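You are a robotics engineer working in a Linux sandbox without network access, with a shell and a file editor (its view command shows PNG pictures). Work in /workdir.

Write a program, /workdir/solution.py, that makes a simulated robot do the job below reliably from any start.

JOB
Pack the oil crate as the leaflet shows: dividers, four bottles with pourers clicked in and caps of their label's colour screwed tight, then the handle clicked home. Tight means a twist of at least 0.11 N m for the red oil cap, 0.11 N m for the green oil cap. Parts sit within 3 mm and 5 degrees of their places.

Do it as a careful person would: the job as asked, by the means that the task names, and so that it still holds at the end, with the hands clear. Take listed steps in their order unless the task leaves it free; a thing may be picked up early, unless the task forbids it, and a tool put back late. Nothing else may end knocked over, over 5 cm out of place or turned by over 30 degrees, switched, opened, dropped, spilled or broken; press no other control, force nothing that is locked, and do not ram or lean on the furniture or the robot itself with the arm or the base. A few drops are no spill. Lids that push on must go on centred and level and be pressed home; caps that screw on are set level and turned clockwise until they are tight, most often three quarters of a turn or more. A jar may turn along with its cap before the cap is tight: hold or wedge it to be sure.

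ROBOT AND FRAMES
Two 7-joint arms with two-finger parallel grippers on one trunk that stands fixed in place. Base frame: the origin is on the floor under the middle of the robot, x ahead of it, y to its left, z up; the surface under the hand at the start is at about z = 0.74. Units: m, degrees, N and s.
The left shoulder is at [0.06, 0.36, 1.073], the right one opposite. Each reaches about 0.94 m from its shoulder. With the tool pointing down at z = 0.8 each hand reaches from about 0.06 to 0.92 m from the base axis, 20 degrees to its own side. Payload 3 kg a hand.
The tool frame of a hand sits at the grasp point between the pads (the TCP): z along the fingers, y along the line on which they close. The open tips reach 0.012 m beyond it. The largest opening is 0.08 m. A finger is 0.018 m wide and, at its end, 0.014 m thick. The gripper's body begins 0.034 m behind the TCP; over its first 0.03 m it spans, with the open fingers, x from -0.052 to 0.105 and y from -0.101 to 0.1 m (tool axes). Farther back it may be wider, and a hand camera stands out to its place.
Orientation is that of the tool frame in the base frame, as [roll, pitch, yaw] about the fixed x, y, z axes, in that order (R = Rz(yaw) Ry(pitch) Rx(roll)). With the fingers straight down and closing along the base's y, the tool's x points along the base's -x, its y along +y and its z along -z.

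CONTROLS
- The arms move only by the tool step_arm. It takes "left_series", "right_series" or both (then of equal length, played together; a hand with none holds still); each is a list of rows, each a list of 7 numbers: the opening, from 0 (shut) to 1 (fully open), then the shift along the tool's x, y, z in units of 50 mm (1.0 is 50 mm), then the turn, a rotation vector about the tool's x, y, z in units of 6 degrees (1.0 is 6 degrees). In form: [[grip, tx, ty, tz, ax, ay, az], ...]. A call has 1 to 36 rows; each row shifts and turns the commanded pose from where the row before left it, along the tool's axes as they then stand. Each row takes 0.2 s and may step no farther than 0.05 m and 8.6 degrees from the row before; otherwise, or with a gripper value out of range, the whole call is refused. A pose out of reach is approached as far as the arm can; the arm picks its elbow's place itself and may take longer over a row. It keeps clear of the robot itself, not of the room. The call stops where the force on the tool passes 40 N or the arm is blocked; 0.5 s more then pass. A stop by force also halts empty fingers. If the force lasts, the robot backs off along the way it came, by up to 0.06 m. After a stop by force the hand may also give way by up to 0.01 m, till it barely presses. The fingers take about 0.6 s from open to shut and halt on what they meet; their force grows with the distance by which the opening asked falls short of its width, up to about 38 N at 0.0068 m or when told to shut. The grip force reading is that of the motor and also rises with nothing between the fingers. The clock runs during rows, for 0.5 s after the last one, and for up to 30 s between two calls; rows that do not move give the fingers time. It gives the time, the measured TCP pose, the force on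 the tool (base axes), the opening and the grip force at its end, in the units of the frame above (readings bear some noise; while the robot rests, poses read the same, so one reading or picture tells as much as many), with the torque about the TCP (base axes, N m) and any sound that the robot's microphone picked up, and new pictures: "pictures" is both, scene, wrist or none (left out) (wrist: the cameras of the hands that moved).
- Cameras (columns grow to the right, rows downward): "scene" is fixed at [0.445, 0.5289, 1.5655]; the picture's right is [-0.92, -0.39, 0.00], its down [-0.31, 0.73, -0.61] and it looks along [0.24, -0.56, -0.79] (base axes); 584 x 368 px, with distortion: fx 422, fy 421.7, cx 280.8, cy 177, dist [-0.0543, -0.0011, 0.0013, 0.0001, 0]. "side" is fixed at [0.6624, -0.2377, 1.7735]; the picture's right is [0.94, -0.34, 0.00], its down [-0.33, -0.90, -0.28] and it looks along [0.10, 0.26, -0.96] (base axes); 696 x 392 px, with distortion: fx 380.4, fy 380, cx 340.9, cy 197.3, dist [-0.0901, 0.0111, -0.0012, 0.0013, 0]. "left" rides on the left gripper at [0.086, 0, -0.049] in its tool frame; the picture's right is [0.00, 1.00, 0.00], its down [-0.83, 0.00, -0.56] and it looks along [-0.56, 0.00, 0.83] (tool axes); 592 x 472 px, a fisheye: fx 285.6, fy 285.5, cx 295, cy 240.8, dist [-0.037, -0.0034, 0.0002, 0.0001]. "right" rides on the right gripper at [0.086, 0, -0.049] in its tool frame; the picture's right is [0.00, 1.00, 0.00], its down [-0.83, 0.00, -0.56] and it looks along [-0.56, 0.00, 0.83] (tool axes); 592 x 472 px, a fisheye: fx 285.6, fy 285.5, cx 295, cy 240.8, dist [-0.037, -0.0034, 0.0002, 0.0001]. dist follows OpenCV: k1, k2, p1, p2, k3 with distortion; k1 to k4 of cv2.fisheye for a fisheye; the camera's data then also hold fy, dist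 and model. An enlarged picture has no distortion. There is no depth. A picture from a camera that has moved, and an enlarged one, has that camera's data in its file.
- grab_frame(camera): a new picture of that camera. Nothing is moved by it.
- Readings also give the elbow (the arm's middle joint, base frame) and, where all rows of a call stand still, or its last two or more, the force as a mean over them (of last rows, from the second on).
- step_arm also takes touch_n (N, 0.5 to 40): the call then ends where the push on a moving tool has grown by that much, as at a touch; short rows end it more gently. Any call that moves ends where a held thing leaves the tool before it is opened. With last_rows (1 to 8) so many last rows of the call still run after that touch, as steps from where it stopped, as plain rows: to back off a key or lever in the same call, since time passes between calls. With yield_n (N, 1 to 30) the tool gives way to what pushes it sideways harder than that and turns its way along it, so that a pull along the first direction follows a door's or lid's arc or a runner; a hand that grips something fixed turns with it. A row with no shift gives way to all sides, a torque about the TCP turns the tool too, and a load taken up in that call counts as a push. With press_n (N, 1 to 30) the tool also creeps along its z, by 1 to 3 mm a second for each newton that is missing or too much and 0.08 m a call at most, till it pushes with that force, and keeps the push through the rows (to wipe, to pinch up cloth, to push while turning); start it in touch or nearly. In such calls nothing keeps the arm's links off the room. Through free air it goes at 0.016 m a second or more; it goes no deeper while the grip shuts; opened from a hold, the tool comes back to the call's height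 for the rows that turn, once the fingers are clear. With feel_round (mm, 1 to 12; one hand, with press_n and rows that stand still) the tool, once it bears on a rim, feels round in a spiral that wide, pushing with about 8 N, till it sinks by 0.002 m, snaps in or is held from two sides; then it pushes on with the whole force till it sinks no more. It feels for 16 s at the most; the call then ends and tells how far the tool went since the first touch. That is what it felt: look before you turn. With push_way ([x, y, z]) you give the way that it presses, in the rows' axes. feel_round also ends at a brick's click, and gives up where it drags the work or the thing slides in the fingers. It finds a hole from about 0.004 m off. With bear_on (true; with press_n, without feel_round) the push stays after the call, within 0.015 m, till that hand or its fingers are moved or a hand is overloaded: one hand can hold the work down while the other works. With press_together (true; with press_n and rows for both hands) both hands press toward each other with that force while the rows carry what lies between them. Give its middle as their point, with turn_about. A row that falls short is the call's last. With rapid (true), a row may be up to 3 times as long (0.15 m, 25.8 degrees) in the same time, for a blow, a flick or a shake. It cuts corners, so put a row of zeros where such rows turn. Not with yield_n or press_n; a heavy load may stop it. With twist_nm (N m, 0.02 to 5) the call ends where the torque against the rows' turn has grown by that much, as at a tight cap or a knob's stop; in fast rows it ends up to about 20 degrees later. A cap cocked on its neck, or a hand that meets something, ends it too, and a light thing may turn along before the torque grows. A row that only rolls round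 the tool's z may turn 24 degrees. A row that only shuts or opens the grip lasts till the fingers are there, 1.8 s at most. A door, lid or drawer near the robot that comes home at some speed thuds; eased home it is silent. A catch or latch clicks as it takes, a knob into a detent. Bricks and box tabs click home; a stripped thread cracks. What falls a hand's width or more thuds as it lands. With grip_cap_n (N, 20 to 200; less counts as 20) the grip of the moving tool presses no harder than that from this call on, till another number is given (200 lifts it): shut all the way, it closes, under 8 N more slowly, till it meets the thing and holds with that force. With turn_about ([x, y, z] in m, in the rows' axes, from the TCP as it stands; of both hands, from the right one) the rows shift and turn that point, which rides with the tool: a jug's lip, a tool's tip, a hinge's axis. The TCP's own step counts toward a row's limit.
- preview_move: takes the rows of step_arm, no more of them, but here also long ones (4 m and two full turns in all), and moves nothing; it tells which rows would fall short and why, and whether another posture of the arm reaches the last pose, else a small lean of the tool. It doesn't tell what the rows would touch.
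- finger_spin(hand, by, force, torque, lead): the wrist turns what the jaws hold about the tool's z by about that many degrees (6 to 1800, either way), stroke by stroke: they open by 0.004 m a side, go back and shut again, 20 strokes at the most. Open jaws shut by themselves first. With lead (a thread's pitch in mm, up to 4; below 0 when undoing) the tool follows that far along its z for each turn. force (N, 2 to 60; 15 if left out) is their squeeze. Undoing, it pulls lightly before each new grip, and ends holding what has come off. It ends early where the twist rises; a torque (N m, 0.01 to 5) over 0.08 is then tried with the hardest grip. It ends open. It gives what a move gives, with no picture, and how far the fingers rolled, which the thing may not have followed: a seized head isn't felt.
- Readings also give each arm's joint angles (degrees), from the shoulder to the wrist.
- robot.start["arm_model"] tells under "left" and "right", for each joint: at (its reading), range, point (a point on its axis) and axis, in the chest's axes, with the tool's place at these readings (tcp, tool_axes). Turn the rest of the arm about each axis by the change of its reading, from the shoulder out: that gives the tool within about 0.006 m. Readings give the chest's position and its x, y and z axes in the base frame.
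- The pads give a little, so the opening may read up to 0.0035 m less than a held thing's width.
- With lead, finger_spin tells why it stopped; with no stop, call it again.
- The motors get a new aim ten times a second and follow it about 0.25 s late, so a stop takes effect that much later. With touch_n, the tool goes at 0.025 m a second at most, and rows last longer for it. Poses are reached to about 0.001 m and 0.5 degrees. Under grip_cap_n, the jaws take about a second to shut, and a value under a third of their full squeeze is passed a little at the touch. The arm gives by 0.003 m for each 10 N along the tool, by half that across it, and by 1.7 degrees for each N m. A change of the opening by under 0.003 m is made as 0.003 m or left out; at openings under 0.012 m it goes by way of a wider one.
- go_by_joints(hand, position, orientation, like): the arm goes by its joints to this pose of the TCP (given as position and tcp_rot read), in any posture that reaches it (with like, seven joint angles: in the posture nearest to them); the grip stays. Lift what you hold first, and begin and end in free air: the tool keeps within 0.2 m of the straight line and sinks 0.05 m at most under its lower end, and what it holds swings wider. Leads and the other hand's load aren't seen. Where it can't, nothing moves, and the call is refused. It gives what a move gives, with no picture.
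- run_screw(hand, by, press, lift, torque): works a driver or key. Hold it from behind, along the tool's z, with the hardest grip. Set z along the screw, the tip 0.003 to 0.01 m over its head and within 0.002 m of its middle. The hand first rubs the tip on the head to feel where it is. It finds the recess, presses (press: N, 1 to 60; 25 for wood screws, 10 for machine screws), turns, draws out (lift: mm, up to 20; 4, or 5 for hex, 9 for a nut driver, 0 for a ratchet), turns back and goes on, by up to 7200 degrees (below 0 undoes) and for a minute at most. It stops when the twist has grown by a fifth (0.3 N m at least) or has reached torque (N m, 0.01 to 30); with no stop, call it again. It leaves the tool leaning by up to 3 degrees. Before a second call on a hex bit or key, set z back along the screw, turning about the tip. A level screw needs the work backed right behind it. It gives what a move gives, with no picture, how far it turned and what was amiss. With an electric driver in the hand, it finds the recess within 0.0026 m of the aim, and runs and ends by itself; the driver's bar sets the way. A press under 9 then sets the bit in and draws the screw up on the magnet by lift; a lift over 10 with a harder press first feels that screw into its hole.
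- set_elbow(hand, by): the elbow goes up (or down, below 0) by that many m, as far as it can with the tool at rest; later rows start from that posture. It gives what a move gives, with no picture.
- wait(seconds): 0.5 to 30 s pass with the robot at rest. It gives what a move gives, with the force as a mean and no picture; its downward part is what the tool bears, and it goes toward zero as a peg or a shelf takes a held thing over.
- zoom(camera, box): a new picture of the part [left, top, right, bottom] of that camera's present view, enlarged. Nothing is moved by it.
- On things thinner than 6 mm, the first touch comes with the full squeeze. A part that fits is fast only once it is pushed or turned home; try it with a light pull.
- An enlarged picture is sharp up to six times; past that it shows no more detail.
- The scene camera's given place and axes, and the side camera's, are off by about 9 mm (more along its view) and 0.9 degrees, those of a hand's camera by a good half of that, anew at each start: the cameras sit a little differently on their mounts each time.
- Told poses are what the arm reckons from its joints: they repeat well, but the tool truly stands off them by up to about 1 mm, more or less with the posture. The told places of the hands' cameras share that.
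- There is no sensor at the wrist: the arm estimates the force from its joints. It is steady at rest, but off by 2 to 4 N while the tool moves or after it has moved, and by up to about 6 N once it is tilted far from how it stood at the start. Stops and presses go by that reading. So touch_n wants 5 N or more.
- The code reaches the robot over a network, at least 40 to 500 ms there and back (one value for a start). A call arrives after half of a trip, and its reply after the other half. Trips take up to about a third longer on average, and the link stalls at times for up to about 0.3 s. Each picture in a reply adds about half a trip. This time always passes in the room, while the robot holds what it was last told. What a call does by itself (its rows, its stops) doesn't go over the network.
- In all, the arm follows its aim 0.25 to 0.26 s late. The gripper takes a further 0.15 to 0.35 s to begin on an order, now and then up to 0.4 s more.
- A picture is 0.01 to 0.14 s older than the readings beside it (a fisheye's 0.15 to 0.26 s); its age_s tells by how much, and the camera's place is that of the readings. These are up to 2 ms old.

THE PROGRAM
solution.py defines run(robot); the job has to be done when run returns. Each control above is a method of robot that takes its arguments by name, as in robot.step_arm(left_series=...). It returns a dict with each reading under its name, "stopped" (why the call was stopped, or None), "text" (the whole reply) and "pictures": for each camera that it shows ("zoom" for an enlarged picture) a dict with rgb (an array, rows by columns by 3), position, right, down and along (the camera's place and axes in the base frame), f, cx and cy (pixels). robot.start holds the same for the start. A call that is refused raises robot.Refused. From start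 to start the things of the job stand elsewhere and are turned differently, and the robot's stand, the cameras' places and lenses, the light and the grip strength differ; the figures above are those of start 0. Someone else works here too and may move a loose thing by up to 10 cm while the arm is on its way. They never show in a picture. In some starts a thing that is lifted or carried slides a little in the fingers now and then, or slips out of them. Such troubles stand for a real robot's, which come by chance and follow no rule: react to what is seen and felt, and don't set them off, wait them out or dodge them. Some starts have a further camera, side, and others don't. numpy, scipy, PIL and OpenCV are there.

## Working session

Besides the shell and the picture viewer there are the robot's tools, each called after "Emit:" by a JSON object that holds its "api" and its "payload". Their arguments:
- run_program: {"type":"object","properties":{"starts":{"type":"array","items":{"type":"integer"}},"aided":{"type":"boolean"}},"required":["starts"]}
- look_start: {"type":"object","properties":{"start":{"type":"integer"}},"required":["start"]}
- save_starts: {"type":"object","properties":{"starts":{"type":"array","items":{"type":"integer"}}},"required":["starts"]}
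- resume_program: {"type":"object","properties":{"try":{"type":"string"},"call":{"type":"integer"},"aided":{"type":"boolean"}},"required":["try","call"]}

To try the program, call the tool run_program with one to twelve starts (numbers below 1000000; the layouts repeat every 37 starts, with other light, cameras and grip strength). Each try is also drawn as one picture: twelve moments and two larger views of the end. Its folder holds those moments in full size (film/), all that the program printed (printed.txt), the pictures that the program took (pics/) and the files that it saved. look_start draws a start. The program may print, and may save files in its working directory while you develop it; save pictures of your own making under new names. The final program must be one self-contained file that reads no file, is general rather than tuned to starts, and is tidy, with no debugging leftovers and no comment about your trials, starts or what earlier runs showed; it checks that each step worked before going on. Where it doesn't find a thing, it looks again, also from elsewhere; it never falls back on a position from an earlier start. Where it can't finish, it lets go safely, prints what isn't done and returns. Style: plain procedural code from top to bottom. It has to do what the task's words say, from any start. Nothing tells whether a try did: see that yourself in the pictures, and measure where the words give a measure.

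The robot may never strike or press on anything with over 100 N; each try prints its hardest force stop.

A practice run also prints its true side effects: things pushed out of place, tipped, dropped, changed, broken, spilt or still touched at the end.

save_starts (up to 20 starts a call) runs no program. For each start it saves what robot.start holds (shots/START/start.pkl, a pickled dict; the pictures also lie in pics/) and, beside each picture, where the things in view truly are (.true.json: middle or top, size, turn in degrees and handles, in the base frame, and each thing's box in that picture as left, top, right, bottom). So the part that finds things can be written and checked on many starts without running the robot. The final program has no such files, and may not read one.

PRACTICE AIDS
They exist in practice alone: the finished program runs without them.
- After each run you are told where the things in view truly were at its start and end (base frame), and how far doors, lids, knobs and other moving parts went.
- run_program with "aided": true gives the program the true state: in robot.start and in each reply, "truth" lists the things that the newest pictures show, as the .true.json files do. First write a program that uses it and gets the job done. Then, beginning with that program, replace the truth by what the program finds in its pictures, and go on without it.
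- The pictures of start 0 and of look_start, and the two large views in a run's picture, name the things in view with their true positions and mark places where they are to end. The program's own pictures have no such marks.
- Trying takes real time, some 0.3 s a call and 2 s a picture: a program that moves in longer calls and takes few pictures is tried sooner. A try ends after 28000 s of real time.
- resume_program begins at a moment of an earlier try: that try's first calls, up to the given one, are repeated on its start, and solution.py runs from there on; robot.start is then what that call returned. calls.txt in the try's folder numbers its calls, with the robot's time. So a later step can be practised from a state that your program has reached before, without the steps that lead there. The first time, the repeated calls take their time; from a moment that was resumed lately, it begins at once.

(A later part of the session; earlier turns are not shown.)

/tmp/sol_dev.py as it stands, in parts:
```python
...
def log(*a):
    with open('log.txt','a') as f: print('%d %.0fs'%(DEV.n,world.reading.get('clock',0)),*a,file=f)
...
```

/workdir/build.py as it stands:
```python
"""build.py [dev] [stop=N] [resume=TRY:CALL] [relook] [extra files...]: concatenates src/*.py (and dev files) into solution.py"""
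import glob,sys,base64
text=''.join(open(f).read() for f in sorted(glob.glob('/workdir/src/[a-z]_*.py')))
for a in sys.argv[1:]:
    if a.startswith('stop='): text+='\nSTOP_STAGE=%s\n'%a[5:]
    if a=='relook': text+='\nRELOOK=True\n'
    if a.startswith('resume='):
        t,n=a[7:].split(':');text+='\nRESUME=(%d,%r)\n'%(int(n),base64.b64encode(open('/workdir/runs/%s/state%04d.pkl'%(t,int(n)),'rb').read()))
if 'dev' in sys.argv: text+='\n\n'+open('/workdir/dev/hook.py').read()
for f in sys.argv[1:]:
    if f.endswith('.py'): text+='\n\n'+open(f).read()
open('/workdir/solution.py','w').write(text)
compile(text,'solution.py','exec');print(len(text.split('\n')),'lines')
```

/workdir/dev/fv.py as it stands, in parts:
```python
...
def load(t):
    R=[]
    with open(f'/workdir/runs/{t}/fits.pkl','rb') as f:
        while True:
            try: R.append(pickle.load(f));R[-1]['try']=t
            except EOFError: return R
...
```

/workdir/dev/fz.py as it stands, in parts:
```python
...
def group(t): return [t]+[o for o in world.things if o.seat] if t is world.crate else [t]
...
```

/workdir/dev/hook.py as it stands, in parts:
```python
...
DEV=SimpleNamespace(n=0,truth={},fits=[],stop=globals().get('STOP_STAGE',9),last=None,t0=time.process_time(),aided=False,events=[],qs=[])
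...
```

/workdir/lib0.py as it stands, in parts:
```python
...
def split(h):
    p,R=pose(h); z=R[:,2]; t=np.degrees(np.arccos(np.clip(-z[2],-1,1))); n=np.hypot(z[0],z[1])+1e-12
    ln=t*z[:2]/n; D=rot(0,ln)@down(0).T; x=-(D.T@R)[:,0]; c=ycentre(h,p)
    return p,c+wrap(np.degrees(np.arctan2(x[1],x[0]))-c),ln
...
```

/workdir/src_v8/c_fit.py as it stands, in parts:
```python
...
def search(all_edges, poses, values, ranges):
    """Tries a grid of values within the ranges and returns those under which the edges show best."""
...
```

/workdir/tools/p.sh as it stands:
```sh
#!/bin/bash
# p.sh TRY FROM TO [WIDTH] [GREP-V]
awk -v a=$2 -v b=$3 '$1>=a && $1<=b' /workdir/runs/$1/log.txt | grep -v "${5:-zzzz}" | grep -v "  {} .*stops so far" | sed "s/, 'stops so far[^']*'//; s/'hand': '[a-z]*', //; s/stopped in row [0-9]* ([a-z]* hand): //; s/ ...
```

View /workdir/runs/063_start165/film.png

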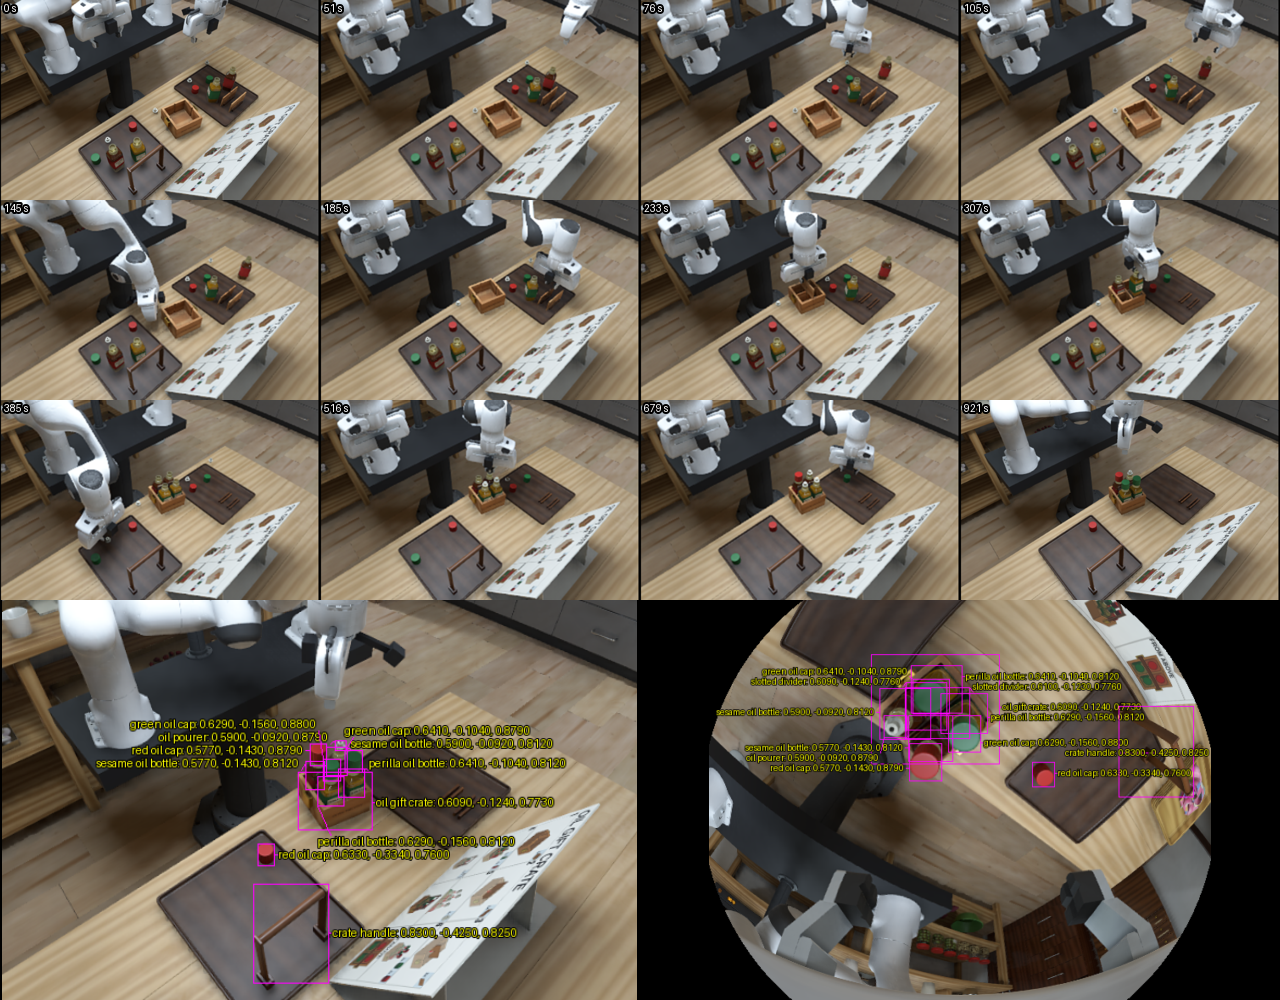

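```bash
cd /workdir; cat > solution.py <<'EOF'
def run(robot):
    print(robot.start['text'])
EOF
```

```text
(no output)
```

Emit:
{"api": "resume_program", "payload": {"try": "063_start165", "call": 353}}

```text
start 165: the program ran to its end; ended at 884 s after 0 calls; force stops 0; side effects: none; picture: runs/064_start165/film.png
truly, at the start (base frame, m): oil gift crate middle [0.735, -0.164, 0.773], turned -103.0 degrees; slotted divider middle [0.795, 0.085, 0.773], turned -90.0 degrees; slotted divider middle [0.84, 0.085, 0.773], turned -90.0 degrees; sesame oil bottle middle [0.746, 0.146, 0.809], turned -69.0 degrees; sesame oil bottle middle [0.72, -0.475, 0.809], turned -90.0 degrees; perilla oil bottle middle [0.743, 0.035, 0.809], turned -39.0 degrees; perilla oil bottle middle [0.752, -0.4, 0.809], turned -104.0 degrees; oil pourer middle [0.56, 0.222, 0.751], turned 28.0 degrees; red oil cap middle [0.658, 0.014, 0.76], turned -167.0 degrees; oil pourer middle [0.616, -0.444, 0.756], turned -152.0 degrees; red oil cap middle [0.633, -0.334, 0.76], turned 142.0 degrees; oil pourer middle [0.597, 0.043, 0.756], turned 63.0 degrees; green oil cap middle [0.659, 0.117, 0.76], turned 65.0 degrees; oil pourer middle [0.624, -0.206, 0.751], turned -75.0 degrees; green oil cap middle [0.657, -0.523, 0.76], turned 103.0 degrees; crate handle middle [0.83, -0.425, 0.825], turned -90.0 degrees
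truly, at the end (base frame, m): oil gift crate middle [0.609, -0.124, 0.773], turned -104.0 degrees; slotted divider middle [0.609, -0.124, 0.776], turned -104.0 degrees; slotted divider middle [0.61, -0.123, 0.776], turned -14.0 degrees; sesame oil bottle middle [0.577, -0.143, 0.812], turned -104.0 degrees; sesame oil bottle middle [0.59, -0.092, 0.812], turned -104.0 degrees; perilla oil bottle middle [0.641, -0.104, 0.812], turned -104.0 degrees; perilla oil bottle middle [0.629, -0.156, 0.812], turned -106.0 degrees; oil pourer middle [0.59, -0.092, 0.879], turned 30.0 degrees; red oil cap middle [0.577, -0.143, 0.879], turned -135.0 degrees; oil pourer middle [0.629, -0.156, 0.879], turned -139.0 degrees; red oil cap middle [0.633, -0.334, 0.76], turned 142.0 degrees; oil pourer middle [0.577, -0.143, 0.879], turned 66.0 degrees; green oil cap middle [0.641, -0.104, 0.879], turned 68.0 degrees; oil pourer middle [0.641, -0.104, 0.879], turned -88.0 degrees; green oil cap middle [0.629, -0.156, 0.88], turned -102.0 degrees; crate handle middle [0.83, -0.425, 0.825], turned -90.0 degrees
clock: 883.5
left_position: [0.4483, 0.4492, 1.08]
left_tcp_rot: [179.8, 0.3, -180.0]
left_wrist_force: [-0.4, -2.2, -0.3]
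left_torque: [0.23, 0.02, 0.03]
left_gripper_width: 0.0406
left_grip_force: 0.0
left_joint angles: [-2.6, -27.2, -9.5, 144.5, -5.0, 62.1, -8.7]
left_elbow: [-0.0131, 0.3699, 1.3912]
right_position: [0.628, -0.1554, 0.8957]
right_tcp_rot: [180.0, -0.1, 38.7]
right_wrist_force: [2.0, -1.3, -0.1]
right_torque: [0.16, 0.01, -0.05]
right_gripper_width: 0.0398
right_grip_force: 0.1
right_joint angles: [86.8, 85.2, -90.9, 109.3, 85.2, 89.2, 118.8]
right_elbow: [0.16, -0.05, 1.1011]
right hand out of reach, approached as far as the arm can: row 4 (row 4: joint 7 at its end (1 is at the shoulder); short by 0.0 m and 7.0 degrees)
right joints allow a turn about the tool's z of: [0.0, -330.0]
chest position: [-0.0, -0.0, 1.073]
chest axes: [[1.0, 0.0001, 0.0], [-0.0001, 1.0, 0.0], [0.0, 0.0, 1.0]]
```

```bash
cd /workdir; cat > solution.py <<'EOF'
def show(r):
    print([l for l in r['text'].split('\n') if l.startswith(('right_pos','right_tcp','right_joint','right_elb','right joints','right hand','clock','right_wrist')) or not l.startswith(('left','right','chest'))])
def run(robot):
    show(robot.start)
    print([(j['range']) for j in robot.start.get('arm_model',{}).get('right',{}).get('joints',[])] if 'arm_model' in robot.start else '')
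    show(robot.set_elbow(hand='right',by=0.4))
    show(robot.set_elbow(hand='right',by=0.4))
EOF
python - <<'EOF'
import pickle,glob
f=glob.glob('/workdir/shots/*/start.pkl')[0]
s=pickle.load(open(f,'rb'));m=s['arm_model']
for h in ('left','right'): print(h,m[h] if not isinstance(m[h],dict) else {k:(v if k!='joints' else [j['range'] for j in v]) for k,v in m[h].items()})
EOF
grep -l set_elbow dev/*.py exp*.py lib0.py src_v*/*.py
```

```text
left {'at': [19.26, 19.42, 3.89, 93.92, -1.42, 66.73, 23.47], 'range': [[-164.0, 164.0], [-99.0, 99.0], [-164.0, 164.0], [6.0, 174.0], [-164.0, 164.0], [-33.0, 179.0], [-209.0, 119.0]], 'point': [[0.06, 0.36, 0.0], [0.06, 0.36, 0.0], [0.1592, 0.3253, 0.298], [0.2306, 0.2945, 0.2707], [0.5848, 0.1428, 0.1946], [0.5848, 0.1428, 0.1946], [0.6655, 0.1077, 0.0876]], 'axis': [[0.0, 0.0, -1.0], [0.3299, 0.944, 0.0], [-0.3138, 0.1097, -0.9431], [0.3895, 0.9208, -0.0226], [-0.8425, 0.3661, 0.3953], [0.3986, 0.9171, 0.0003], [0.0002, -0.0004, 1.0]], 'slides': [False, False, False, False, False, False, False], 'tcp': [0.6655, 0.1078, -0.0124], 'tool_axes': [[-1.0, 0.0004, 0.0002], [0.0004, 1.0, 0.0004], [-0.0002, 0.0004, -1.0]]}
right {'at': [-0.46, -15.72, 4.49, 127.92, 1.32, 67.75, 3.34], 'range': [[-164.0, 164.0], [-99.0, 99.0], [-164.0, 164.0], [6.0, 174.0], [-164.0, 164.0], [-33.0, 179.0], [-209.0, 119.0]], 'point': [[0.06, -0.36, 0.0], [0.06, -0.36, 0.0], [-0.0256, -0.3593, 0.3042], [0.0536, -0.3535, 0.3265], [0.4395, -0.3289, 0.2574], [0.4395, -0.3289, 0.2574], [0.5273, -0.3237, 0.1504]], 'axis': [[0.0, 0.0, 1.0], [0.008, 1.0, 0.0], [-0.2709, 0.0022, 0.9626], [-0.0674, 0.9975, -0.0212], [0.924, 0.0544, -0.3786], [-0.0588, 0.9983, 0.0], [0.0, 0.0, -1.0]], 'slides': [False, False, False, False, False, False, False], 'tcp': [0.5273, -0.3237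, 0.0504], 'tool_axes': [[-1.0, -0.0005, 0.0], [-0.0005, 1.0, 0.0], [0.0, 0.0, -1.0]]}
dev/x11.py
```

Emit:
{"api": "resume_program", "payload": {"try": "063_start165", "call": 353}}

```text
start 165: the program ran to its end; ended at 885 s after 2 calls; force stops 0; side effects: none; picture: runs/065_start165/film.png
truly, at the start (base frame, m): oil gift crate middle [0.735, -0.164, 0.773], turned -103.0 degrees; slotted divider middle [0.795, 0.085, 0.773], turned -90.0 degrees; slotted divider middle [0.84, 0.085, 0.773], turned -90.0 degrees; sesame oil bottle middle [0.746, 0.146, 0.809], turned -69.0 degrees; sesame oil bottle middle [0.72, -0.475, 0.809], turned -90.0 degrees; perilla oil bottle middle [0.743, 0.035, 0.809], turned -39.0 degrees; perilla oil bottle middle [0.752, -0.4, 0.809], turned -104.0 degrees; oil pourer middle [0.56, 0.222, 0.751], turned 28.0 degrees; red oil cap middle [0.658, 0.014, 0.76], turned -167.0 degrees; oil pourer middle [0.616, -0.444, 0.756], turned -152.0 degrees; red oil cap middle [0.633, -0.334, 0.76], turned 142.0 degrees; oil pourer middle [0.597, 0.043, 0.756], turned 63.0 degrees; green oil cap middle [0.659, 0.117, 0.76], turned 65.0 degrees; oil pourer middle [0.624, -0.206, 0.751], turned -75.0 degrees; green oil cap middle [0.657, -0.523, 0.76], turned 103.0 degrees; crate handle middle [0.83, -0.425, 0.825], turned -90.0 degrees
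truly, at the end (base frame, m): oil gift crate middle [0.609, -0.124, 0.773], turned -104.0 degrees; slotted divider middle [0.609, -0.124, 0.776], turned -104.0 degrees; slotted divider middle [0.61, -0.123, 0.776], turned -14.0 degrees; sesame oil bottle middle [0.577, -0.143, 0.812], turned -104.0 degrees; sesame oil bottle middle [0.59, -0.092, 0.812], turned -104.0 degrees; perilla oil bottle middle [0.641, -0.104, 0.812], turned -104.0 degrees; perilla oil bottle middle [0.629, -0.156, 0.812], turned -106.0 degrees; oil pourer middle [0.59, -0.092, 0.879], turned 30.0 degrees; red oil cap middle [0.577, -0.143, 0.879], turned -135.0 degrees; red oil cap middle [0.633, -0.334, 0.76], turned 142.0 degrees; green oil cap middle [0.641, -0.104, 0.879], turned 68.0 degrees; green oil cap middle [0.629, -0.156, 0.88], turned -102.0 degrees; crate handle middle [0.83, -0.425, 0.825], turned -90.0 degrees; divider tray middle [0.71, 0.084, 0.748], turned -90.0 degrees; handle tray middle [0.725, -0.425, 0.752], turned -90.0 degrees; oil crate leaflet middle [0.994, -0.2, 0.873], turned -89.0 degrees
['clock: 883.5', 'right_position: [0.628, -0.1554, 0.8957]', 'right_tcp_rot: [180.0, -0.1, 38.7]', 'right_wrist_force: [2.0, -1.3, -0.1]', 'right_joint angles: [86.8, 85.2, -90.9, 109.3, 85.2, 89.2, 118.8]', 'right_elbow: [0.16, -0.05, 1.1011]', 'right hand out of reach, approached as far as the arm can: row 4 (row 4: joint 7 at its end (1 is at the shoulder); short by 0.0 m and 7.0 degrees)', "right joints allow a turn about the tool's z of: [0.0, -330.0]"]
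[]
['clock: 884.4', 'right_position: [0.6282, -0.1559, 0.8955]', 'right_tcp_rot: [179.9, -0.2, 38.6]', 'right_wrist_force: [1.4, -0.5, -1.2]', 'right_joint angles: [86.8, 85.2, -90.9, 109.4, 85.3, 89.0, 118.7]', 'right_elbow: [0.16, -0.05, 1.1011]', 'right hand out of reach, approached as far as the arm can: row 1']
['clock: 885.2', 'right_position: [0.6282, -0.1559, 0.8955]', 'right_tcp_rot: [179.9, -0.2, 38.6]', 'right_wrist_force: [1.4, -0.4, -1.1]', 'right_joint angles: [86.8, 85.2, -90.9, 109.4, 85.3, 89.0, 118.7]', 'right_elbow: [0.16, -0.05, 1.1011]', 'right hand out of reach, approached as far as the arm can: row 1']
```

```bash
cd /workdir; cat dev/x11.py; python3 - <<'EOF'
import re,glob,numpy as np
rows=[]
for f in sorted(glob.glob('runs/05[5-8]_*/log.txt')+glob.glob('runs/06[01]_*/log.txt')):
    for l in open(f):
        m=re.search(r'(EASE [a-z ]*|width).*J ([lr]) \[(.*?)\]',l)
        if m: rows.append((f.split('/')[1],l.split()[0],m.group(1),m.group(2),[float(x) for x in m.group(3).split(',')]))
j=np.array([r[4] for r in rows]);print(len(j),np.percentile(abs(j[:,2]),[50,75,90,95,99,100]))
for r in rows:
    if abs(r[4][2])>68: print(r)
EOF
```

```text
def run(robot):
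    robot=Spy(robot);_begin(robot);h='left'
    def J(): return world.reading[h+'_joint angles'],world.reading[h+'_position'],world.reading[h+'_elbow']
    print(J())
    def go(pos,ori,like):
        try: call('go_by_joints',hand=h,position=list(pos),orientation=ori,like=like);print('ok',J());return True
        except robot.Refused as e: print('refused',pos,like,str(e)[:330])
    if go(HOME[h],[180,0,180],USUAL_POSTURE): return
    for by in (0.1,0.1,0.1):
        try: r=call('set_elbow',hand=h,by=by);print('elbow',J(),extra(r))
        except robot.Refused as e: print('refused',str(e)[:200])
    if go(HOME[h],[180,0,180],USUAL_POSTURE): return
    for pos in ((0.45,0.45,1.25),(0.3,0.4,1.15),(0.6,0.36,1.2)):
        move(h,tool_pose(pos,0));print(J())
        if go(pos,[180,0,180],USUAL_POSTURE): return
1158 [13.9   22.375 28.7   32.7   40.586 58.   ]
```

```bash
cd /workdir; cat > /tmp/x15.py <<'EOF'
_call15=call
def call(control,**k):
    r=_call15(control,**k)
    if 'right_joint angles' in r and control!='zoom':
        with open('joints.txt','a') as f: print(DEV.n,control,len(k.get('right_series',[])),len(k.get('left_series',[])),'R',r['right_position'],r['right_tcp_rot'][2],r['right_joint angles'],'L',r['left_position'],r['left_tcp_rot'][2],r['left_joint angles'],file=f)
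    return r
MAXT=3
EOF
cp /tmp/x15.py dev/x15.py; python build.py dev dev/x15.py
```

```text
2538 lines
```

Emit:
{"api": "run_program", "payload": {"starts": [165,173], "aided": true}}

```text
start 165: the program ran to its end; ended at 1023 s after 450 calls; force stops 0; side effects: none; picture: runs/066_start165/film.png
truly, at the start (base frame, m): oil gift crate middle [0.735, -0.164, 0.773], turned -103.0 degrees; slotted divider middle [0.795, 0.085, 0.773], turned -90.0 degrees; slotted divider middle [0.84, 0.085, 0.773], turned -90.0 degrees; sesame oil bottle middle [0.746, 0.146, 0.809], turned -69.0 degrees; sesame oil bottle middle [0.72, -0.475, 0.809], turned -90.0 degrees; perilla oil bottle middle [0.743, 0.035, 0.809], turned -39.0 degrees; perilla oil bottle middle [0.752, -0.4, 0.809], turned -104.0 degrees; oil pourer middle [0.56, 0.222, 0.751], turned 28.0 degrees; red oil cap middle [0.658, 0.014, 0.76], turned -167.0 degrees; oil pourer middle [0.616, -0.444, 0.756], turned -152.0 degrees; red oil cap middle [0.633, -0.334, 0.76], turned 142.0 degrees; oil pourer middle [0.597, 0.043, 0.756], turned 63.0 degrees; green oil cap middle [0.659, 0.117, 0.76], turned 65.0 degrees; oil pourer middle [0.624, -0.206, 0.751], turned -75.0 degrees; green oil cap middle [0.657, -0.523, 0.76], turned 103.0 degrees; crate handle middle [0.83, -0.425, 0.825], turned -90.0 degrees
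truly, at the end (base frame, m): oil gift crate middle [0.608, -0.125, 0.773], turned -104.0 degrees; slotted divider middle [0.608, -0.125, 0.776], turned -104.0 degrees; slotted divider middle [0.608, -0.125, 0.776], turned -14.0 degrees; sesame oil bottle middle [0.575, -0.143, 0.812], turned -104.0 degrees; sesame oil bottle middle [0.588, -0.093, 0.812], turned -104.0 degrees; perilla oil bottle middle [0.641, -0.107, 0.812], turned -104.0 degrees; perilla oil bottle middle [0.627, -0.157, 0.812], turned -106.0 degrees; red oil cap middle [0.588, -0.093, 0.879], turned -136.0 degrees; oil pourer middle [0.627, -0.157, 0.879], turned -139.0 degrees; red oil cap middle [0.575, -0.143, 0.879], turned 85.0 degrees; green oil cap middle [0.641, -0.107, 0.879], turned 78.0 degrees; green oil cap middle [0.627, -0.157, 0.88], turned -105.0 degrees; crate handle middle [0.83, -0.425, 0.825], turned -90.0 degrees; divider tray middle [0.711, 0.084, 0.748], turned -90.0 degrees; handle tray middle [0.725, -0.425, 0.752], turned -90.0 degrees; oil crate leaflet middle [0.994, -0.2, 0.873], turned -89.0 degrees
Trouble: the right arm doesn't reach its aim.
Trouble: the right arm doesn't reach its aim.
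Trouble: the right arm doesn't reach its aim.
Trouble: the right arm doesn't reach its aim.
Trouble: the right arm doesn't reach its aim.
Trouble: the right arm doesn't reach its aim.
Trouble: the right arm doesn't reach its aim.
Trouble: the right arm doesn't reach its aim.
Trouble: the right arm doesn't reach its aim.
Trouble: the right arm doesn't reach its aim.
Trouble: the right arm doesn't reach its aim.
Not done: green cap, handle.
VERDICT 18 ['handle OUT']

start 173: the program ran to its end; ended at 1102 s after 433 calls; force stops 0; side effects: none; picture: runs/066_start173/film.png
truly, at the start (base frame, m): oil gift crate middle [0.732, -0.048, 0.773], turned -155.0 degrees; slotted divider middle [0.745, 0.185, 0.773], turned -90.0 degrees; slotted divider middle [0.79, 0.185, 0.773], turned -90.0 degrees; sesame oil bottle middle [0.681, 0.257, 0.809], turned 145.0 degrees; sesame oil bottle middle [0.673, -0.375, 0.809], turned 83.0 degrees; perilla oil bottle middle [0.687, 0.166, 0.809], turned 41.0 degrees; perilla oil bottle middle [0.674, -0.262, 0.809], turned 121.0 degrees; oil pourer middle [0.523, 0.017, 0.75], turned -125.0 degrees; red oil cap middle [0.556, 0.159, 0.76], turned -125.0 degrees; oil pourer middle [0.574, -0.337, 0.756], turned -141.0 degrees; red oil cap middle [0.594, -0.26, 0.76], turned 103.0 degrees; oil pourer middle [0.503, 0.112, 0.751], turned 40.0 degrees; green oil cap middle [0.637, 0.332, 0.755], turned -126.0 degrees; oil pourer middle [0.572, -0.103, 0.751], turned 57.0 degrees; green oil cap middle [0.525, -0.356, 0.76], turned 153.0 degrees; crate handle middle [0.764, -0.367, 0.825], turned -98.0 degrees
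truly, at the end (base frame, m): oil gift crate middle [0.677, -0.041, 0.773], turned -154.0 degrees; slotted divider middle [0.677, -0.04, 0.776], turned -64.0 degrees; sesame oil bottle middle [0.69, -0.005, 0.812], turned -154.0 degrees; sesame oil bottle middle [0.641, -0.028, 0.812], turned 26.0 degrees; perilla oil bottle middle [0.664, -0.076, 0.812], turned 26.0 degrees; perilla oil bottle middle [0.713, -0.053, 0.812], turned -153.0 degrees; red oil cap middle [0.69, -0.005, 0.879], turned -140.0 degrees; red oil cap middle [0.641, -0.028, 0.879], turned 122.0 degrees; green oil cap middle [0.664, -0.076, 0.879], turned -144.0 degrees; green oil cap middle [0.713, -0.053, 0.879], turned 164.0 degrees; crate handle middle [0.677, -0.041, 0.856], turned -154.0 degrees; handle tray middle [0.66, -0.352, 0.752], turned -98.0 degrees
The crate is packed.
VERDICT 16 []
```

```bash
cd /workdir; awk '$1>=250 && $1<=356' runs/066_start165/joints.txt | sed 's/ L .*//' | awk '$3>0 || $2!="step_arm"' | cut -c1-130 | head -70; grep -n "TAKE right" runs/066_start165/log.txt | tail -5
```

```text
259 step_arm 22 0 R [0.5432, -0.2255, 0.8067] -90.2 [5.6, 21.6, 8.8, 136.3, -8.4, 22.6, -68.2]
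261 step_arm 1 0 R [0.5434, -0.2252, 0.7935] -90.2 [6.0, 23.6, 8.2, 135.8, -9.2, 21.0, -67.6]
262 step_arm 1 0 R [0.5426, -0.226, 0.7947] -90.2 [5.9, 23.3, 8.3, 136.1, -9.2, 21.0, -67.7]
263 step_arm 8 0 R [0.5433, -0.2261, 0.7666] -90.1 [6.9, 27.8, 7.0, 134.7, -10.6, 17.9, -66.7]
264 step_arm 1 0 R [0.5433, -0.2262, 0.7666] -89.7 [6.8, 27.9, 7.1, 134.7, -10.7, 17.9, -67.1]
265 step_arm 2 0 R [0.5424, -0.2256, 0.7913] -89.7 [5.7, 23.9, 8.5, 135.9, -9.7, 20.7, -67.8]
266 step_arm 10 0 R [0.5719, -0.1446, 0.948] -100.3 [7.4, 10.8, 15.7, 124.7, -4.3, 45.1, -53.8]
267 step_arm 5 0 R [0.5725, -0.1457, 0.9248] -100.3 [7.6, 13.2, 15.3, 125.3, -5.4, 42.2, -53.2]
269 step_arm 1 0 R [0.5723, -0.1444, 0.9238] -101.2 [7.2, 13.0, 15.6, 126.1, -3.9, 40.5, -53.5]
270 step_arm 5 0 R [0.5724, -0.1445, 0.9059] -101.1 [7.4, 15.1, 15.2, 126.4, -4.9, 38.3, -52.9]
271 step_arm 3 0 R [0.5719, -0.1445, 0.8982] -101.2 [7.6, 16.0, 15.1, 126.6, -5.3, 37.3, -52.6]
272 step_arm 1 0 R [0.5719, -0.1444, 0.8984] -101.2 [7.6, 15.9, 15.1, 126.6, -5.3, 37.4, -52.6]
273 step_arm 4 0 R [0.5723, -0.1444, 0.8951] -101.2 [7.6, 16.3, 15.0, 126.6, -5.5, 37.0, -52.5]
274 step_arm 10 0 R [0.5742, -0.1435, 0.8934] -101.2 [7.6, 16.9, 14.9, 126.2, -5.6, 36.7, -52.4]
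275 step_arm 1 0 R [0.5747, -0.1435, 0.8936] -101.2 [7.6, 16.8, 15.0, 126.2, -5.6, 36.7, -52.3]
276 step_arm 3 0 R [0.5721, -0.1441, 0.9228] -101.3 [7.3, 13.2, 15.6, 125.9, -4.3, 40.9, -53.1]
277 step_arm 3 0 R [0.5739, -0.1439, 0.9389] -101.2 [6.9, 11.7, 15.9, 125.4, -3.4, 42.5, -53.8]
278 step_arm 2 0 R [0.574, -0.1439, 0.9387] -101.2 [6.9, 11.7, 15.9, 125.4, -3.4, 42.4, -53.8]
280 step_arm 14 0 R [0.6457, 0.1156, 0.8129] -75.2 [27.1, 57.7, 17.7, 69.9, -18.0, 54.9, -57.5]
282 step_arm 1 0 R [0.6468, 0.1158, 0.8012] -75.2 [27.3, 59.1, 17.4, 69.1, -18.1, 54.3, -57.6]
283 step_arm 1 0 R [0.6469, 0.1156, 0.8008] -74.9 [27.4, 59.1, 17.2, 69.1, -18.4, 54.2, -57.6]
284 step_arm 8 0 R [0.6464, 0.1158, 0.7726] -74.9 [27.9, 62.3, 16.7, 67.6, -18.8, 52.6, -57.6]
285 step_arm 1 0 R [0.6465, 0.1158, 0.7727] -74.9 [27.9, 62.3, 16.7, 67.6, -18.8, 52.6, -57.6]
286 step_arm 2 0 R [0.6462, 0.1161, 0.7974] -74.9 [27.5, 59.4, 17.2, 69.0, -18.5, 54.1, -57.6]
287 step_arm 13 0 R [0.637, -0.1052, 0.9481] -59.5 [2.8, 23.6, 23.0, 107.3, -11.4, 51.5, -89.3]
288 step_arm 5 0 R [0.6365, -0.106, 0.9416] -59.5 [2.8, 24.0, 22.8, 107.7, -11.7, 50.7, -89.1]
290 step_arm 1 0 R [0.6372, -0.1051, 0.9416] -59.5 [2.9, 24.2, 22.8, 107.5, -11.8, 50.8, -89.1]
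291 step_arm 14 0 R [0.6368, -0.1051, 0.9006] -59.5 [3.7, 27.9, 21.7, 108.7, -13.8, 46.1, -87.8]
292 step_arm 4 0 R [0.6373, -0.1049, 0.9004] -87.4 [8.0, 27.3, 17.0, 108.6, -10.7, 45.8, -61.9]
293 finger_spin 0 0 R [0.6369, -0.1061, 0.8966] -117.6 [20.9, 26.6, 3.0, 108.6, -1.2, 45.4, -38.0]
294 step_arm 1 0 R [0.6369, -0.1061, 0.8965] -117.6 [20.9, 26.6, 3.0, 108.6, -1.2, 45.4, -38.0]
295 step_arm 8 0 R [0.636, -0.105, 0.8964] -60.8 [12.0, 27.0, 12.8, 109.1, -8.6, 44.8, -89.7]
296 step_arm 1 0 R [0.6361, -0.1049, 0.8965] -61.4 [12.1, 26.9, 12.6, 109.1, -8.5, 44.8, -89.1]
297 step_arm 36 0 R [0.6383, -0.1048, 0.8954] -160.3 [27.5, 26.7, -3.8, 109.1, 1.9, 43.7, 2.9]
298 step_arm 1 0 R [0.6381, -0.1048, 0.8955] -160.2 [27.5, 26.6, -3.8, 109.2, 1.8, 43.8, 3.0]
299 step_arm 13 0 R [0.6356, -0.1052, 0.8847] -60.9 [10.3, 28.5, 14.5, 108.9, -9.9, 44.4, -88.9]
300 step_arm 3 0 R [0.6362, -0.1054, 0.8944] -61.0 [9.9, 27.4, 14.8, 109.0, -9.4, 44.9, -89.1]
301 step_arm 1 0 R [0.6363, -0.1054, 0.8943] -61.5 [10.0, 27.4, 14.7, 108.9, -9.3, 44.9, -88.6]
302 step_arm 36 0 R [0.6373, -0.1043, 0.894] -92.1 [14.7, 27.3, 9.8, 108.6, -5.7, 44.9, -60.4]
303 step_arm 2 0 R [0.6377, -0.1042, 0.8941] -89.0 [14.0, 27.4, 10.5, 108.4, -5.8, 45.0, -63.6]
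304 step_arm 7 0 R [0.6383, -0.104, 0.8939] -89.8 [14.2, 27.6, 10.3, 108.0, -6.0, 45.5, -62.5]
305 step_arm 2 0 R [0.6385, -0.1045, 0.8938] -87.9 [13.9, 27.5, 10.6, 108.2, -6.3, 45.3, -64.3]
306 step_arm 1 0 R [0.639, -0.1037, 0.8935] -88.0 [13.9, 27.7, 10.6, 108.0, -6.3, 45.3, -64.2]
307 step_arm 3 0 R [0.6391, -0.1041, 0.9391] -87.9 [13.3, 23.5, 11.4, 107.0, -5.3, 50.3, -64.9]
308 step_arm 2 0 R [0.6391, -0.104, 0.9389] -87.9 [13.3, 23.6, 11.4, 107.0, -5.3, 50.4, -64.9]
310 step_arm 13 0 R [0.6321, -0.3344, 0.811] -89.9 [-2.3, 28.6, 4.6, 121.9, -4.2, 29.7, -84.8]
312 step_arm 1 0 R [0.633, -0.3341, 0.7999] -89.9 [-2.2, 30.2, 4.5, 121.4, -4.4, 28.6, -84.5]
313 step_arm 8 0 R [0.6331, -0.334, 0.7721] -89.9 [-2.0, 34.0, 4.1, 120.3, -5.0, 25.9, -84.1]
314 step_arm 1 0 R [0.6331, -0.334, 0.7722] -89.9 [-2.0, 34.0, 4.1, 120.3, -5.0, 25.9, -84.1]
315 step_arm 2 0 R [0.6331, -0.334, 0.7967] -89.9 [-2.4, 30.6, 4.7, 121.2, -4.7, 28.3, -84.3]
316 step_arm 15 0 R [0.5749, -0.143, 0.951] -146.8 [13.1, 10.9, 9.8, 123.7, -2.2, 46.0, -8.9]
317 step_arm 5 0 R [0.574, -0.1434, 0.9416] -147.2 [13.3, 11.4, 9.7, 124.8, -2.7, 43.7, -8.0]
319 step_arm 1 0 R [0.5741, -0.1433, 0.9406] -146.7 [13.2, 11.5, 9.7, 124.8, -2.8, 43.6, -8.5]
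320 step_arm 14 0 R [0.5742, -0.1431, 0.8999] -146.7 [13.6, 15.9, 9.3, 125.7, -4.1, 38.4, -7.6]
321 step_arm 4 0 R [0.5744, -0.1429, 0.8996] -174.7 [17.4, 15.9, 5.5, 125.5, -2.5, 38.5, 19.3]
322 finger_spin 0 0 R [0.5729, -0.1436, 0.8934] 155.0 [20.1, 16.2, 2.8, 126.1, -1.3, 37.3, 48.8]
323 step_arm 1 0 R [0.5729, -0.1436, 0.8934] 155.0 [20.1, 16.2, 2.8, 126.1, -1.3, 37.3, 48.8]
324 step_arm 18 0 R [0.5752, -0.1437, 0.8932] -61.9 [-0.7, 18.2, 23.4, 125.0, -10.9, 39.1, -87.9]
325 step_arm 1 0 R [0.5748, -0.1436, 0.8931] -62.0 [-0.6, 18.2, 23.4, 125.0, -10.9, 39.1, -87.8]
326 step_arm 36 0 R [0.576, -0.1428, 0.8919] -160.9 [14.8, 17.1, 7.9, 125.3, -3.4, 37.5, 6.0]
327 step_arm 1 0 R [0.5756, -0.1428, 0.8922] -160.9 [14.8, 16.9, 8.0, 125.5, -3.4, 37.6, 6.0]
328 step_arm 13 0 R [0.5733, -0.1435, 0.8817] -61.9 [-0.1, 19.4, 22.9, 125.4, -12.7, 37.7, -86.3]
329 step_arm 3 0 R [0.5741, -0.1437, 0.892] -62.2 [-0.9, 18.2, 23.6, 125.4, -10.9, 38.5, -87.6]
330 step_arm 1 0 R [0.5742, -0.1436, 0.892] -62.2 [-0.9, 18.2, 23.6, 125.3, -10.9, 38.6, -87.6]
331 step_arm 36 0 R [0.5747, -0.143, 0.8915] -87.9 [3.3, 17.8, 19.4, 125.5, -9.1, 37.9, -63.0]
332 step_arm 2 0 R [0.575, -0.1434, 0.8914] -84.9 [2.8, 17.8, 19.9, 125.5, -9.3, 37.7, -65.9]
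333 step_arm 7 0 R [0.5751, -0.1425, 0.8916] -87.4 [3.3, 17.9, 19.5, 125.1, -9.1, 38.4, -63.5]
334 step_arm 2 0 R [0.5761, -0.1429, 0.8919] -85.6 [2.9, 18.1, 19.8, 124.9, -9.1, 38.5, -65.5]
335 step_arm 1 0 R [0.576, -0.1429, 0.8906] -85.6 [2.9, 18.2, 19.8, 124.9, -9.1, 38.4, -65.4]
336 step_arm 3 0 R [0.5758, -0.1426, 0.9363] -85.6 [2.0, 13.1, 21.1, 124.1, -6.1, 44.0, -67.4]
123:191 370s TAKE right pourer [0.615, -0.445, 0.772] yaw 15 lean 0 -> seat [0.623, -0.158, 0.894] yaw 30 lean 0 cost 0.0
171:257 476s TAKE right pourer [0.544, -0.226, 0.766] yaw 90 lean 0 -> seat [0.572, -0.145, 0.894] yaw 79 lean 0 cost 3.9
187:279 513s TAKE right green cap [0.645, 0.116, 0.772] yaw 105 lean 0 -> seat [0.637, -0.106, 0.89] yaw 120 lean 0 cost 0.1
206:309 631s TAKE right red cap [0.633, -0.334, 0.772] yaw 90 lean 0 -> seat [0.573, -0.144, 0.891] yaw 33 lean 0 cost 0.2
246:379 894s TAKE right green cap [0.657, -0.524, 0.772] yaw 90 lean 0 -> seat [0.629, -0.158, 0.89] yaw 120 lean 0 cost 1.0
```

```bash
cd /workdir; awk '$1>=374 && $1<=404' runs/066_start165/joints.txt | sed 's/ L .*//' | cut -c1-130; tools/p.sh 066_start165 379 403 230
```

```text
374 step_arm 0 7 R [0.45, -0.4499, 1.0794] -179.9 [-22.4, -26.6, 8.6, 144.1, 4.7, 62.2, -17.0]
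375 step_arm 0 2 R [0.4499, -0.45, 1.0794] -179.9 [-22.4, -26.6, 8.6, 144.1, 4.7, 62.2, -17.0]
376 step_arm 0 1 R [0.45, -0.45, 1.0794] -179.9 [-22.4, -26.6, 8.6, 144.1, 4.7, 62.2, -17.0]
377 step_arm 0 3 R [0.45, -0.45, 1.0793] -179.9 [-22.4, -26.6, 8.6, 144.1, 4.7, 62.2, -17.0]
378 step_arm 0 2 R [0.45, -0.45, 1.0794] -179.9 [-22.4, -26.6, 8.6, 144.1, 4.7, 62.2, -17.0]
380 step_arm 0 20 R [0.45, -0.45, 1.0792] -179.9 [-22.4, -26.6, 8.6, 144.2, 4.7, 62.2, -16.9]
381 step_arm 22 0 R [0.6574, -0.5233, 0.812] -89.9 [-17.8, 34.1, 2.5, 111.5, -2.2, 34.2, -104.0]
383 step_arm 1 0 R [0.6569, -0.5228, 0.801] -89.9 [-17.7, 35.3, 2.5, 111.4, -2.3, 33.1, -103.9]
384 step_arm 8 0 R [0.6574, -0.5231, 0.7722] -89.9 [-17.7, 39.0, 2.4, 110.2, -2.6, 30.6, -103.7]
385 step_arm 1 0 R [0.6569, -0.5234, 0.7725] -89.8 [-17.4, 39.0, 2.0, 110.1, -3.0, 30.9, -103.4]
386 step_arm 2 0 R [0.6567, -0.5224, 0.7968] -89.8 [-17.5, 35.9, 2.3, 111.0, -3.0, 33.2, -103.3]
387 step_arm 17 0 R [0.6293, -0.1581, 0.9508] -60.1 [1.5, 18.5, 19.0, 113.7, -7.7, 49.2, -95.3]
388 step_arm 5 0 R [0.6293, -0.1582, 0.9412] -60.1 [1.8, 19.2, 18.7, 114.2, -8.6, 47.8, -94.6]
390 step_arm 1 0 R [0.6279, -0.1584, 0.9414] -60.1 [1.8, 19.0, 18.7, 114.6, -8.6, 47.7, -94.5]
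391 step_arm 14 0 R [0.6279, -0.1579, 0.9004] -60.1 [2.5, 23.1, 17.8, 115.4, -10.6, 43.0, -93.2]
392 step_arm 4 0 R [0.6283, -0.1579, 0.9001] -88.3 [6.7, 22.7, 13.4, 115.3, -7.8, 43.0, -66.8]
393 finger_spin 0 0 R [0.6277, -0.158, 0.8932] 61.4 [60.0, 30.5, -42.9, 114.2, 29.8, 46.7, 118.5]
394 step_arm 1 0 R [0.6277, -0.158, 0.8932] 61.4 [60.0, 30.5, -42.9, 114.2, 29.8, 46.7, 118.5]
395 step_arm 16 0 R [0.6274, -0.1575, 0.8933] 38.3 [86.4, 88.5, -92.5, 109.5, 88.1, 92.2, 118.6]
396 step_arm 16 0 R [0.6274, -0.1575, 0.8933] 38.3 [86.4, 88.5, -92.5, 109.5, 88.1, 92.2, 118.6]
397 step_arm 14 0 R [0.6274, -0.1576, 0.8933] 38.3 [86.4, 88.5, -92.5, 109.5, 88.1, 92.2, 118.6]
398 step_arm 0 1 R [0.6274, -0.1574, 0.8933] 38.3 [86.4, 88.5, -92.5, 109.4, 88.1, 92.2, 118.6]
399 step_arm 7 0 R [0.6273, -0.1572, 1.0293] 38.3 [80.0, 93.4, -112.5, 103.5, 88.3, 113.0, 118.6]
400 step_arm 31 0 R [0.6274, -0.1559, 1.0698] 38.2 [77.0, 92.6, -117.5, 100.0, 88.1, 117.9, 119.0]
401 step_arm 30 0 R [0.6272, -0.158, 1.0697] 38.3 [73.5, 98.7, -122.8, 100.3, 94.1, 123.9, 118.7]
402 step_arm 28 0 R [0.6271, -0.1581, 1.0698] 38.3 [73.4, 98.7, -122.7, 100.3, 94.1, 123.9, 118.7]
403 step_arm 0 1 R [0.6271, -0.1581, 1.0698] 38.3 [73.4, 98.7, -122.7, 100.3, 94.1, 123.9, 118.7]
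404 step_arm 1 0 R [0.6271, -0.1581, 1.0698] 38.3 [73.4, 98.7, -122.7, 100.3, 94.1, 123.9, 118.7]
379 894s locate crate True q 0.86 n 225 moved [ 0. -0. -0.1] err [ 0.1 -0. -0.6] yaw -0.2 tilt 0.0/0
379 894s locate red cap True q 0.80 n 140 moved [-1.5 -0.4 2.3] err [0.1 0.1 1.6] yaw 0.0 tilt 0.0/0
379 894s HOME red cap True [-1.5 -0.4 0. ] ([0.608, -0.125], -104.0)
379 894s STATE stage 4 cpu 82
379 894s TAKE right green cap [0.657, -0.524, 0.772] yaw 90 lean 0 -> seat [0.629, -0.158, 0.89] yaw 120 lean 0 cost 1.0
382 904s locate green cap True q 0.76 n 68 moved [0.2 0.9 0.4] err [-0.2 -0.2 0.4] yaw 0.0 tilt 0.0/0
384 907s r {t: 8} [0.6574, -0.5231, 0.7722] [-179.7, 0.1, -89.9] F [0.2, -1.6, 0.7] w 0.048 []
385 909s width 0.0304 J r [-17.4, 39.0, 2.0, 110.1, -3.0, 30.9, -103.4]
387 914s locate crate True q 0.84 n 265 moved [ 0.2 -0.3 0.7] err [ 0.3 -0.3 0.1] yaw -0.2 tilt 0.0/0
388 916s locate crate True q 0.82 n 263 moved [-0.1 0.3 0. ] err [ 0.2 -0. 0.1] yaw -0.2 tilt 0.0/0
389 916s grip green cap True q 0.78 n 112 change [ 0.8 0.1 -0.3] [-0. 0.2 -0. ] err [ 0.6 -0.8 0.4] yaw 0.0 tilt 0.3/0
389 916s locate pourer True q 0.71 n 188 moved [-0.6 -0.6 -0. ] err [-0.1 -0.7 0.6] yaw 0.0 tilt 0.0/0
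391 920s r {t: 6} [0.6279, -0.1579, 0.9004] [179.9, -0.3, -60.1] F [0.9, 0.3, 1.1] w 0.0304 ['TOUCH']
391 920s EASE green cap True h 9.5 J r [2.5, 23.1, 17.8, 115.4, -10.6, 43.0, -93.2] wiggles []
392 922s r {'press_n': 5} [0.6283, -0.1579, 0.9001] [179.9, -0.2, -88.3] F [0.2, -0.5, 3.7] w 0.0304 []
393 978s r finger_spin {'by': 930, 'torque': 0.28, 'lead': 3} [0.6277, -0.158, 0.8932] [-179.1, -0.5, 61.4] F [1.9, -1.3, -0.4] w 0.0476 T [0.12, 0.01, -0.12] ['fingers rolled: 930.0', 'strokes: 6']
395 981s r {} [0.6274, -0.1575, 0.8933] [-179.6, -0.2, 38.3] F [-0.5, -0.4, 0.9] w 0.0398 ['right SHORT: row 4 (row 4: joint 7 at its end (1 is at the shoulder); short by 0.0 m and 8.0 degrees)']
396 982s r {} [0.6274, -0.1575, 0.8933] [-179.5, -0.2, 38.3] F [-0.5, -0.4, 1.3] w 0.0398 ['right SHORT: row 1 (row 1: joint 7 at its end (1 is at the shoulder); short by 0.0 m and 7.0 degrees)']
397 982s r {} [0.6274, -0.1576, 0.8933] [-179.5, -0.2, 38.3] F [-0.4, -0.4, 1.2] w 0.0398 ['right SHORT: row 1 (row 1: joint 7 at its end (1 is at the shoulder); short by 0.0 m and 7.0 degrees)']
397 982s TROUBLE the right arm doesn't reach its aim
400 987s r {} [0.6274, -0.1559, 1.0698] [-179.5, -0.1, 38.2] F [1.4, -1.3, -2.0] w 0.0796 ['right SHORT: row 2 (row 2: joint 7 at its end (1 is at the shoulder); short by 0.01 m and 0.0 degrees)']
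401 987s r {} [0.6272, -0.158, 1.0697] [-179.6, -0.2, 38.3] F [2.0, 0.5, -0.2] w 0.0796 ['right SHORT: row 1 (row 1: joint 2, 7 at its end (1 is at the shoulder); short by 0.01 m and 8.0 degrees']
402 988s r {} [0.6271, -0.1581, 1.0698] [-179.5, -0.1, 38.3] F [1.7, 0.4, -0.5] w 0.0796 ['right SHORT: row 1 (row 1: joint 2, 7 at its end (1 is at the shoulder); short by 0.012 m and 8.0 degree']
402 988s TROUBLE the right arm doesn't reach its aim
```

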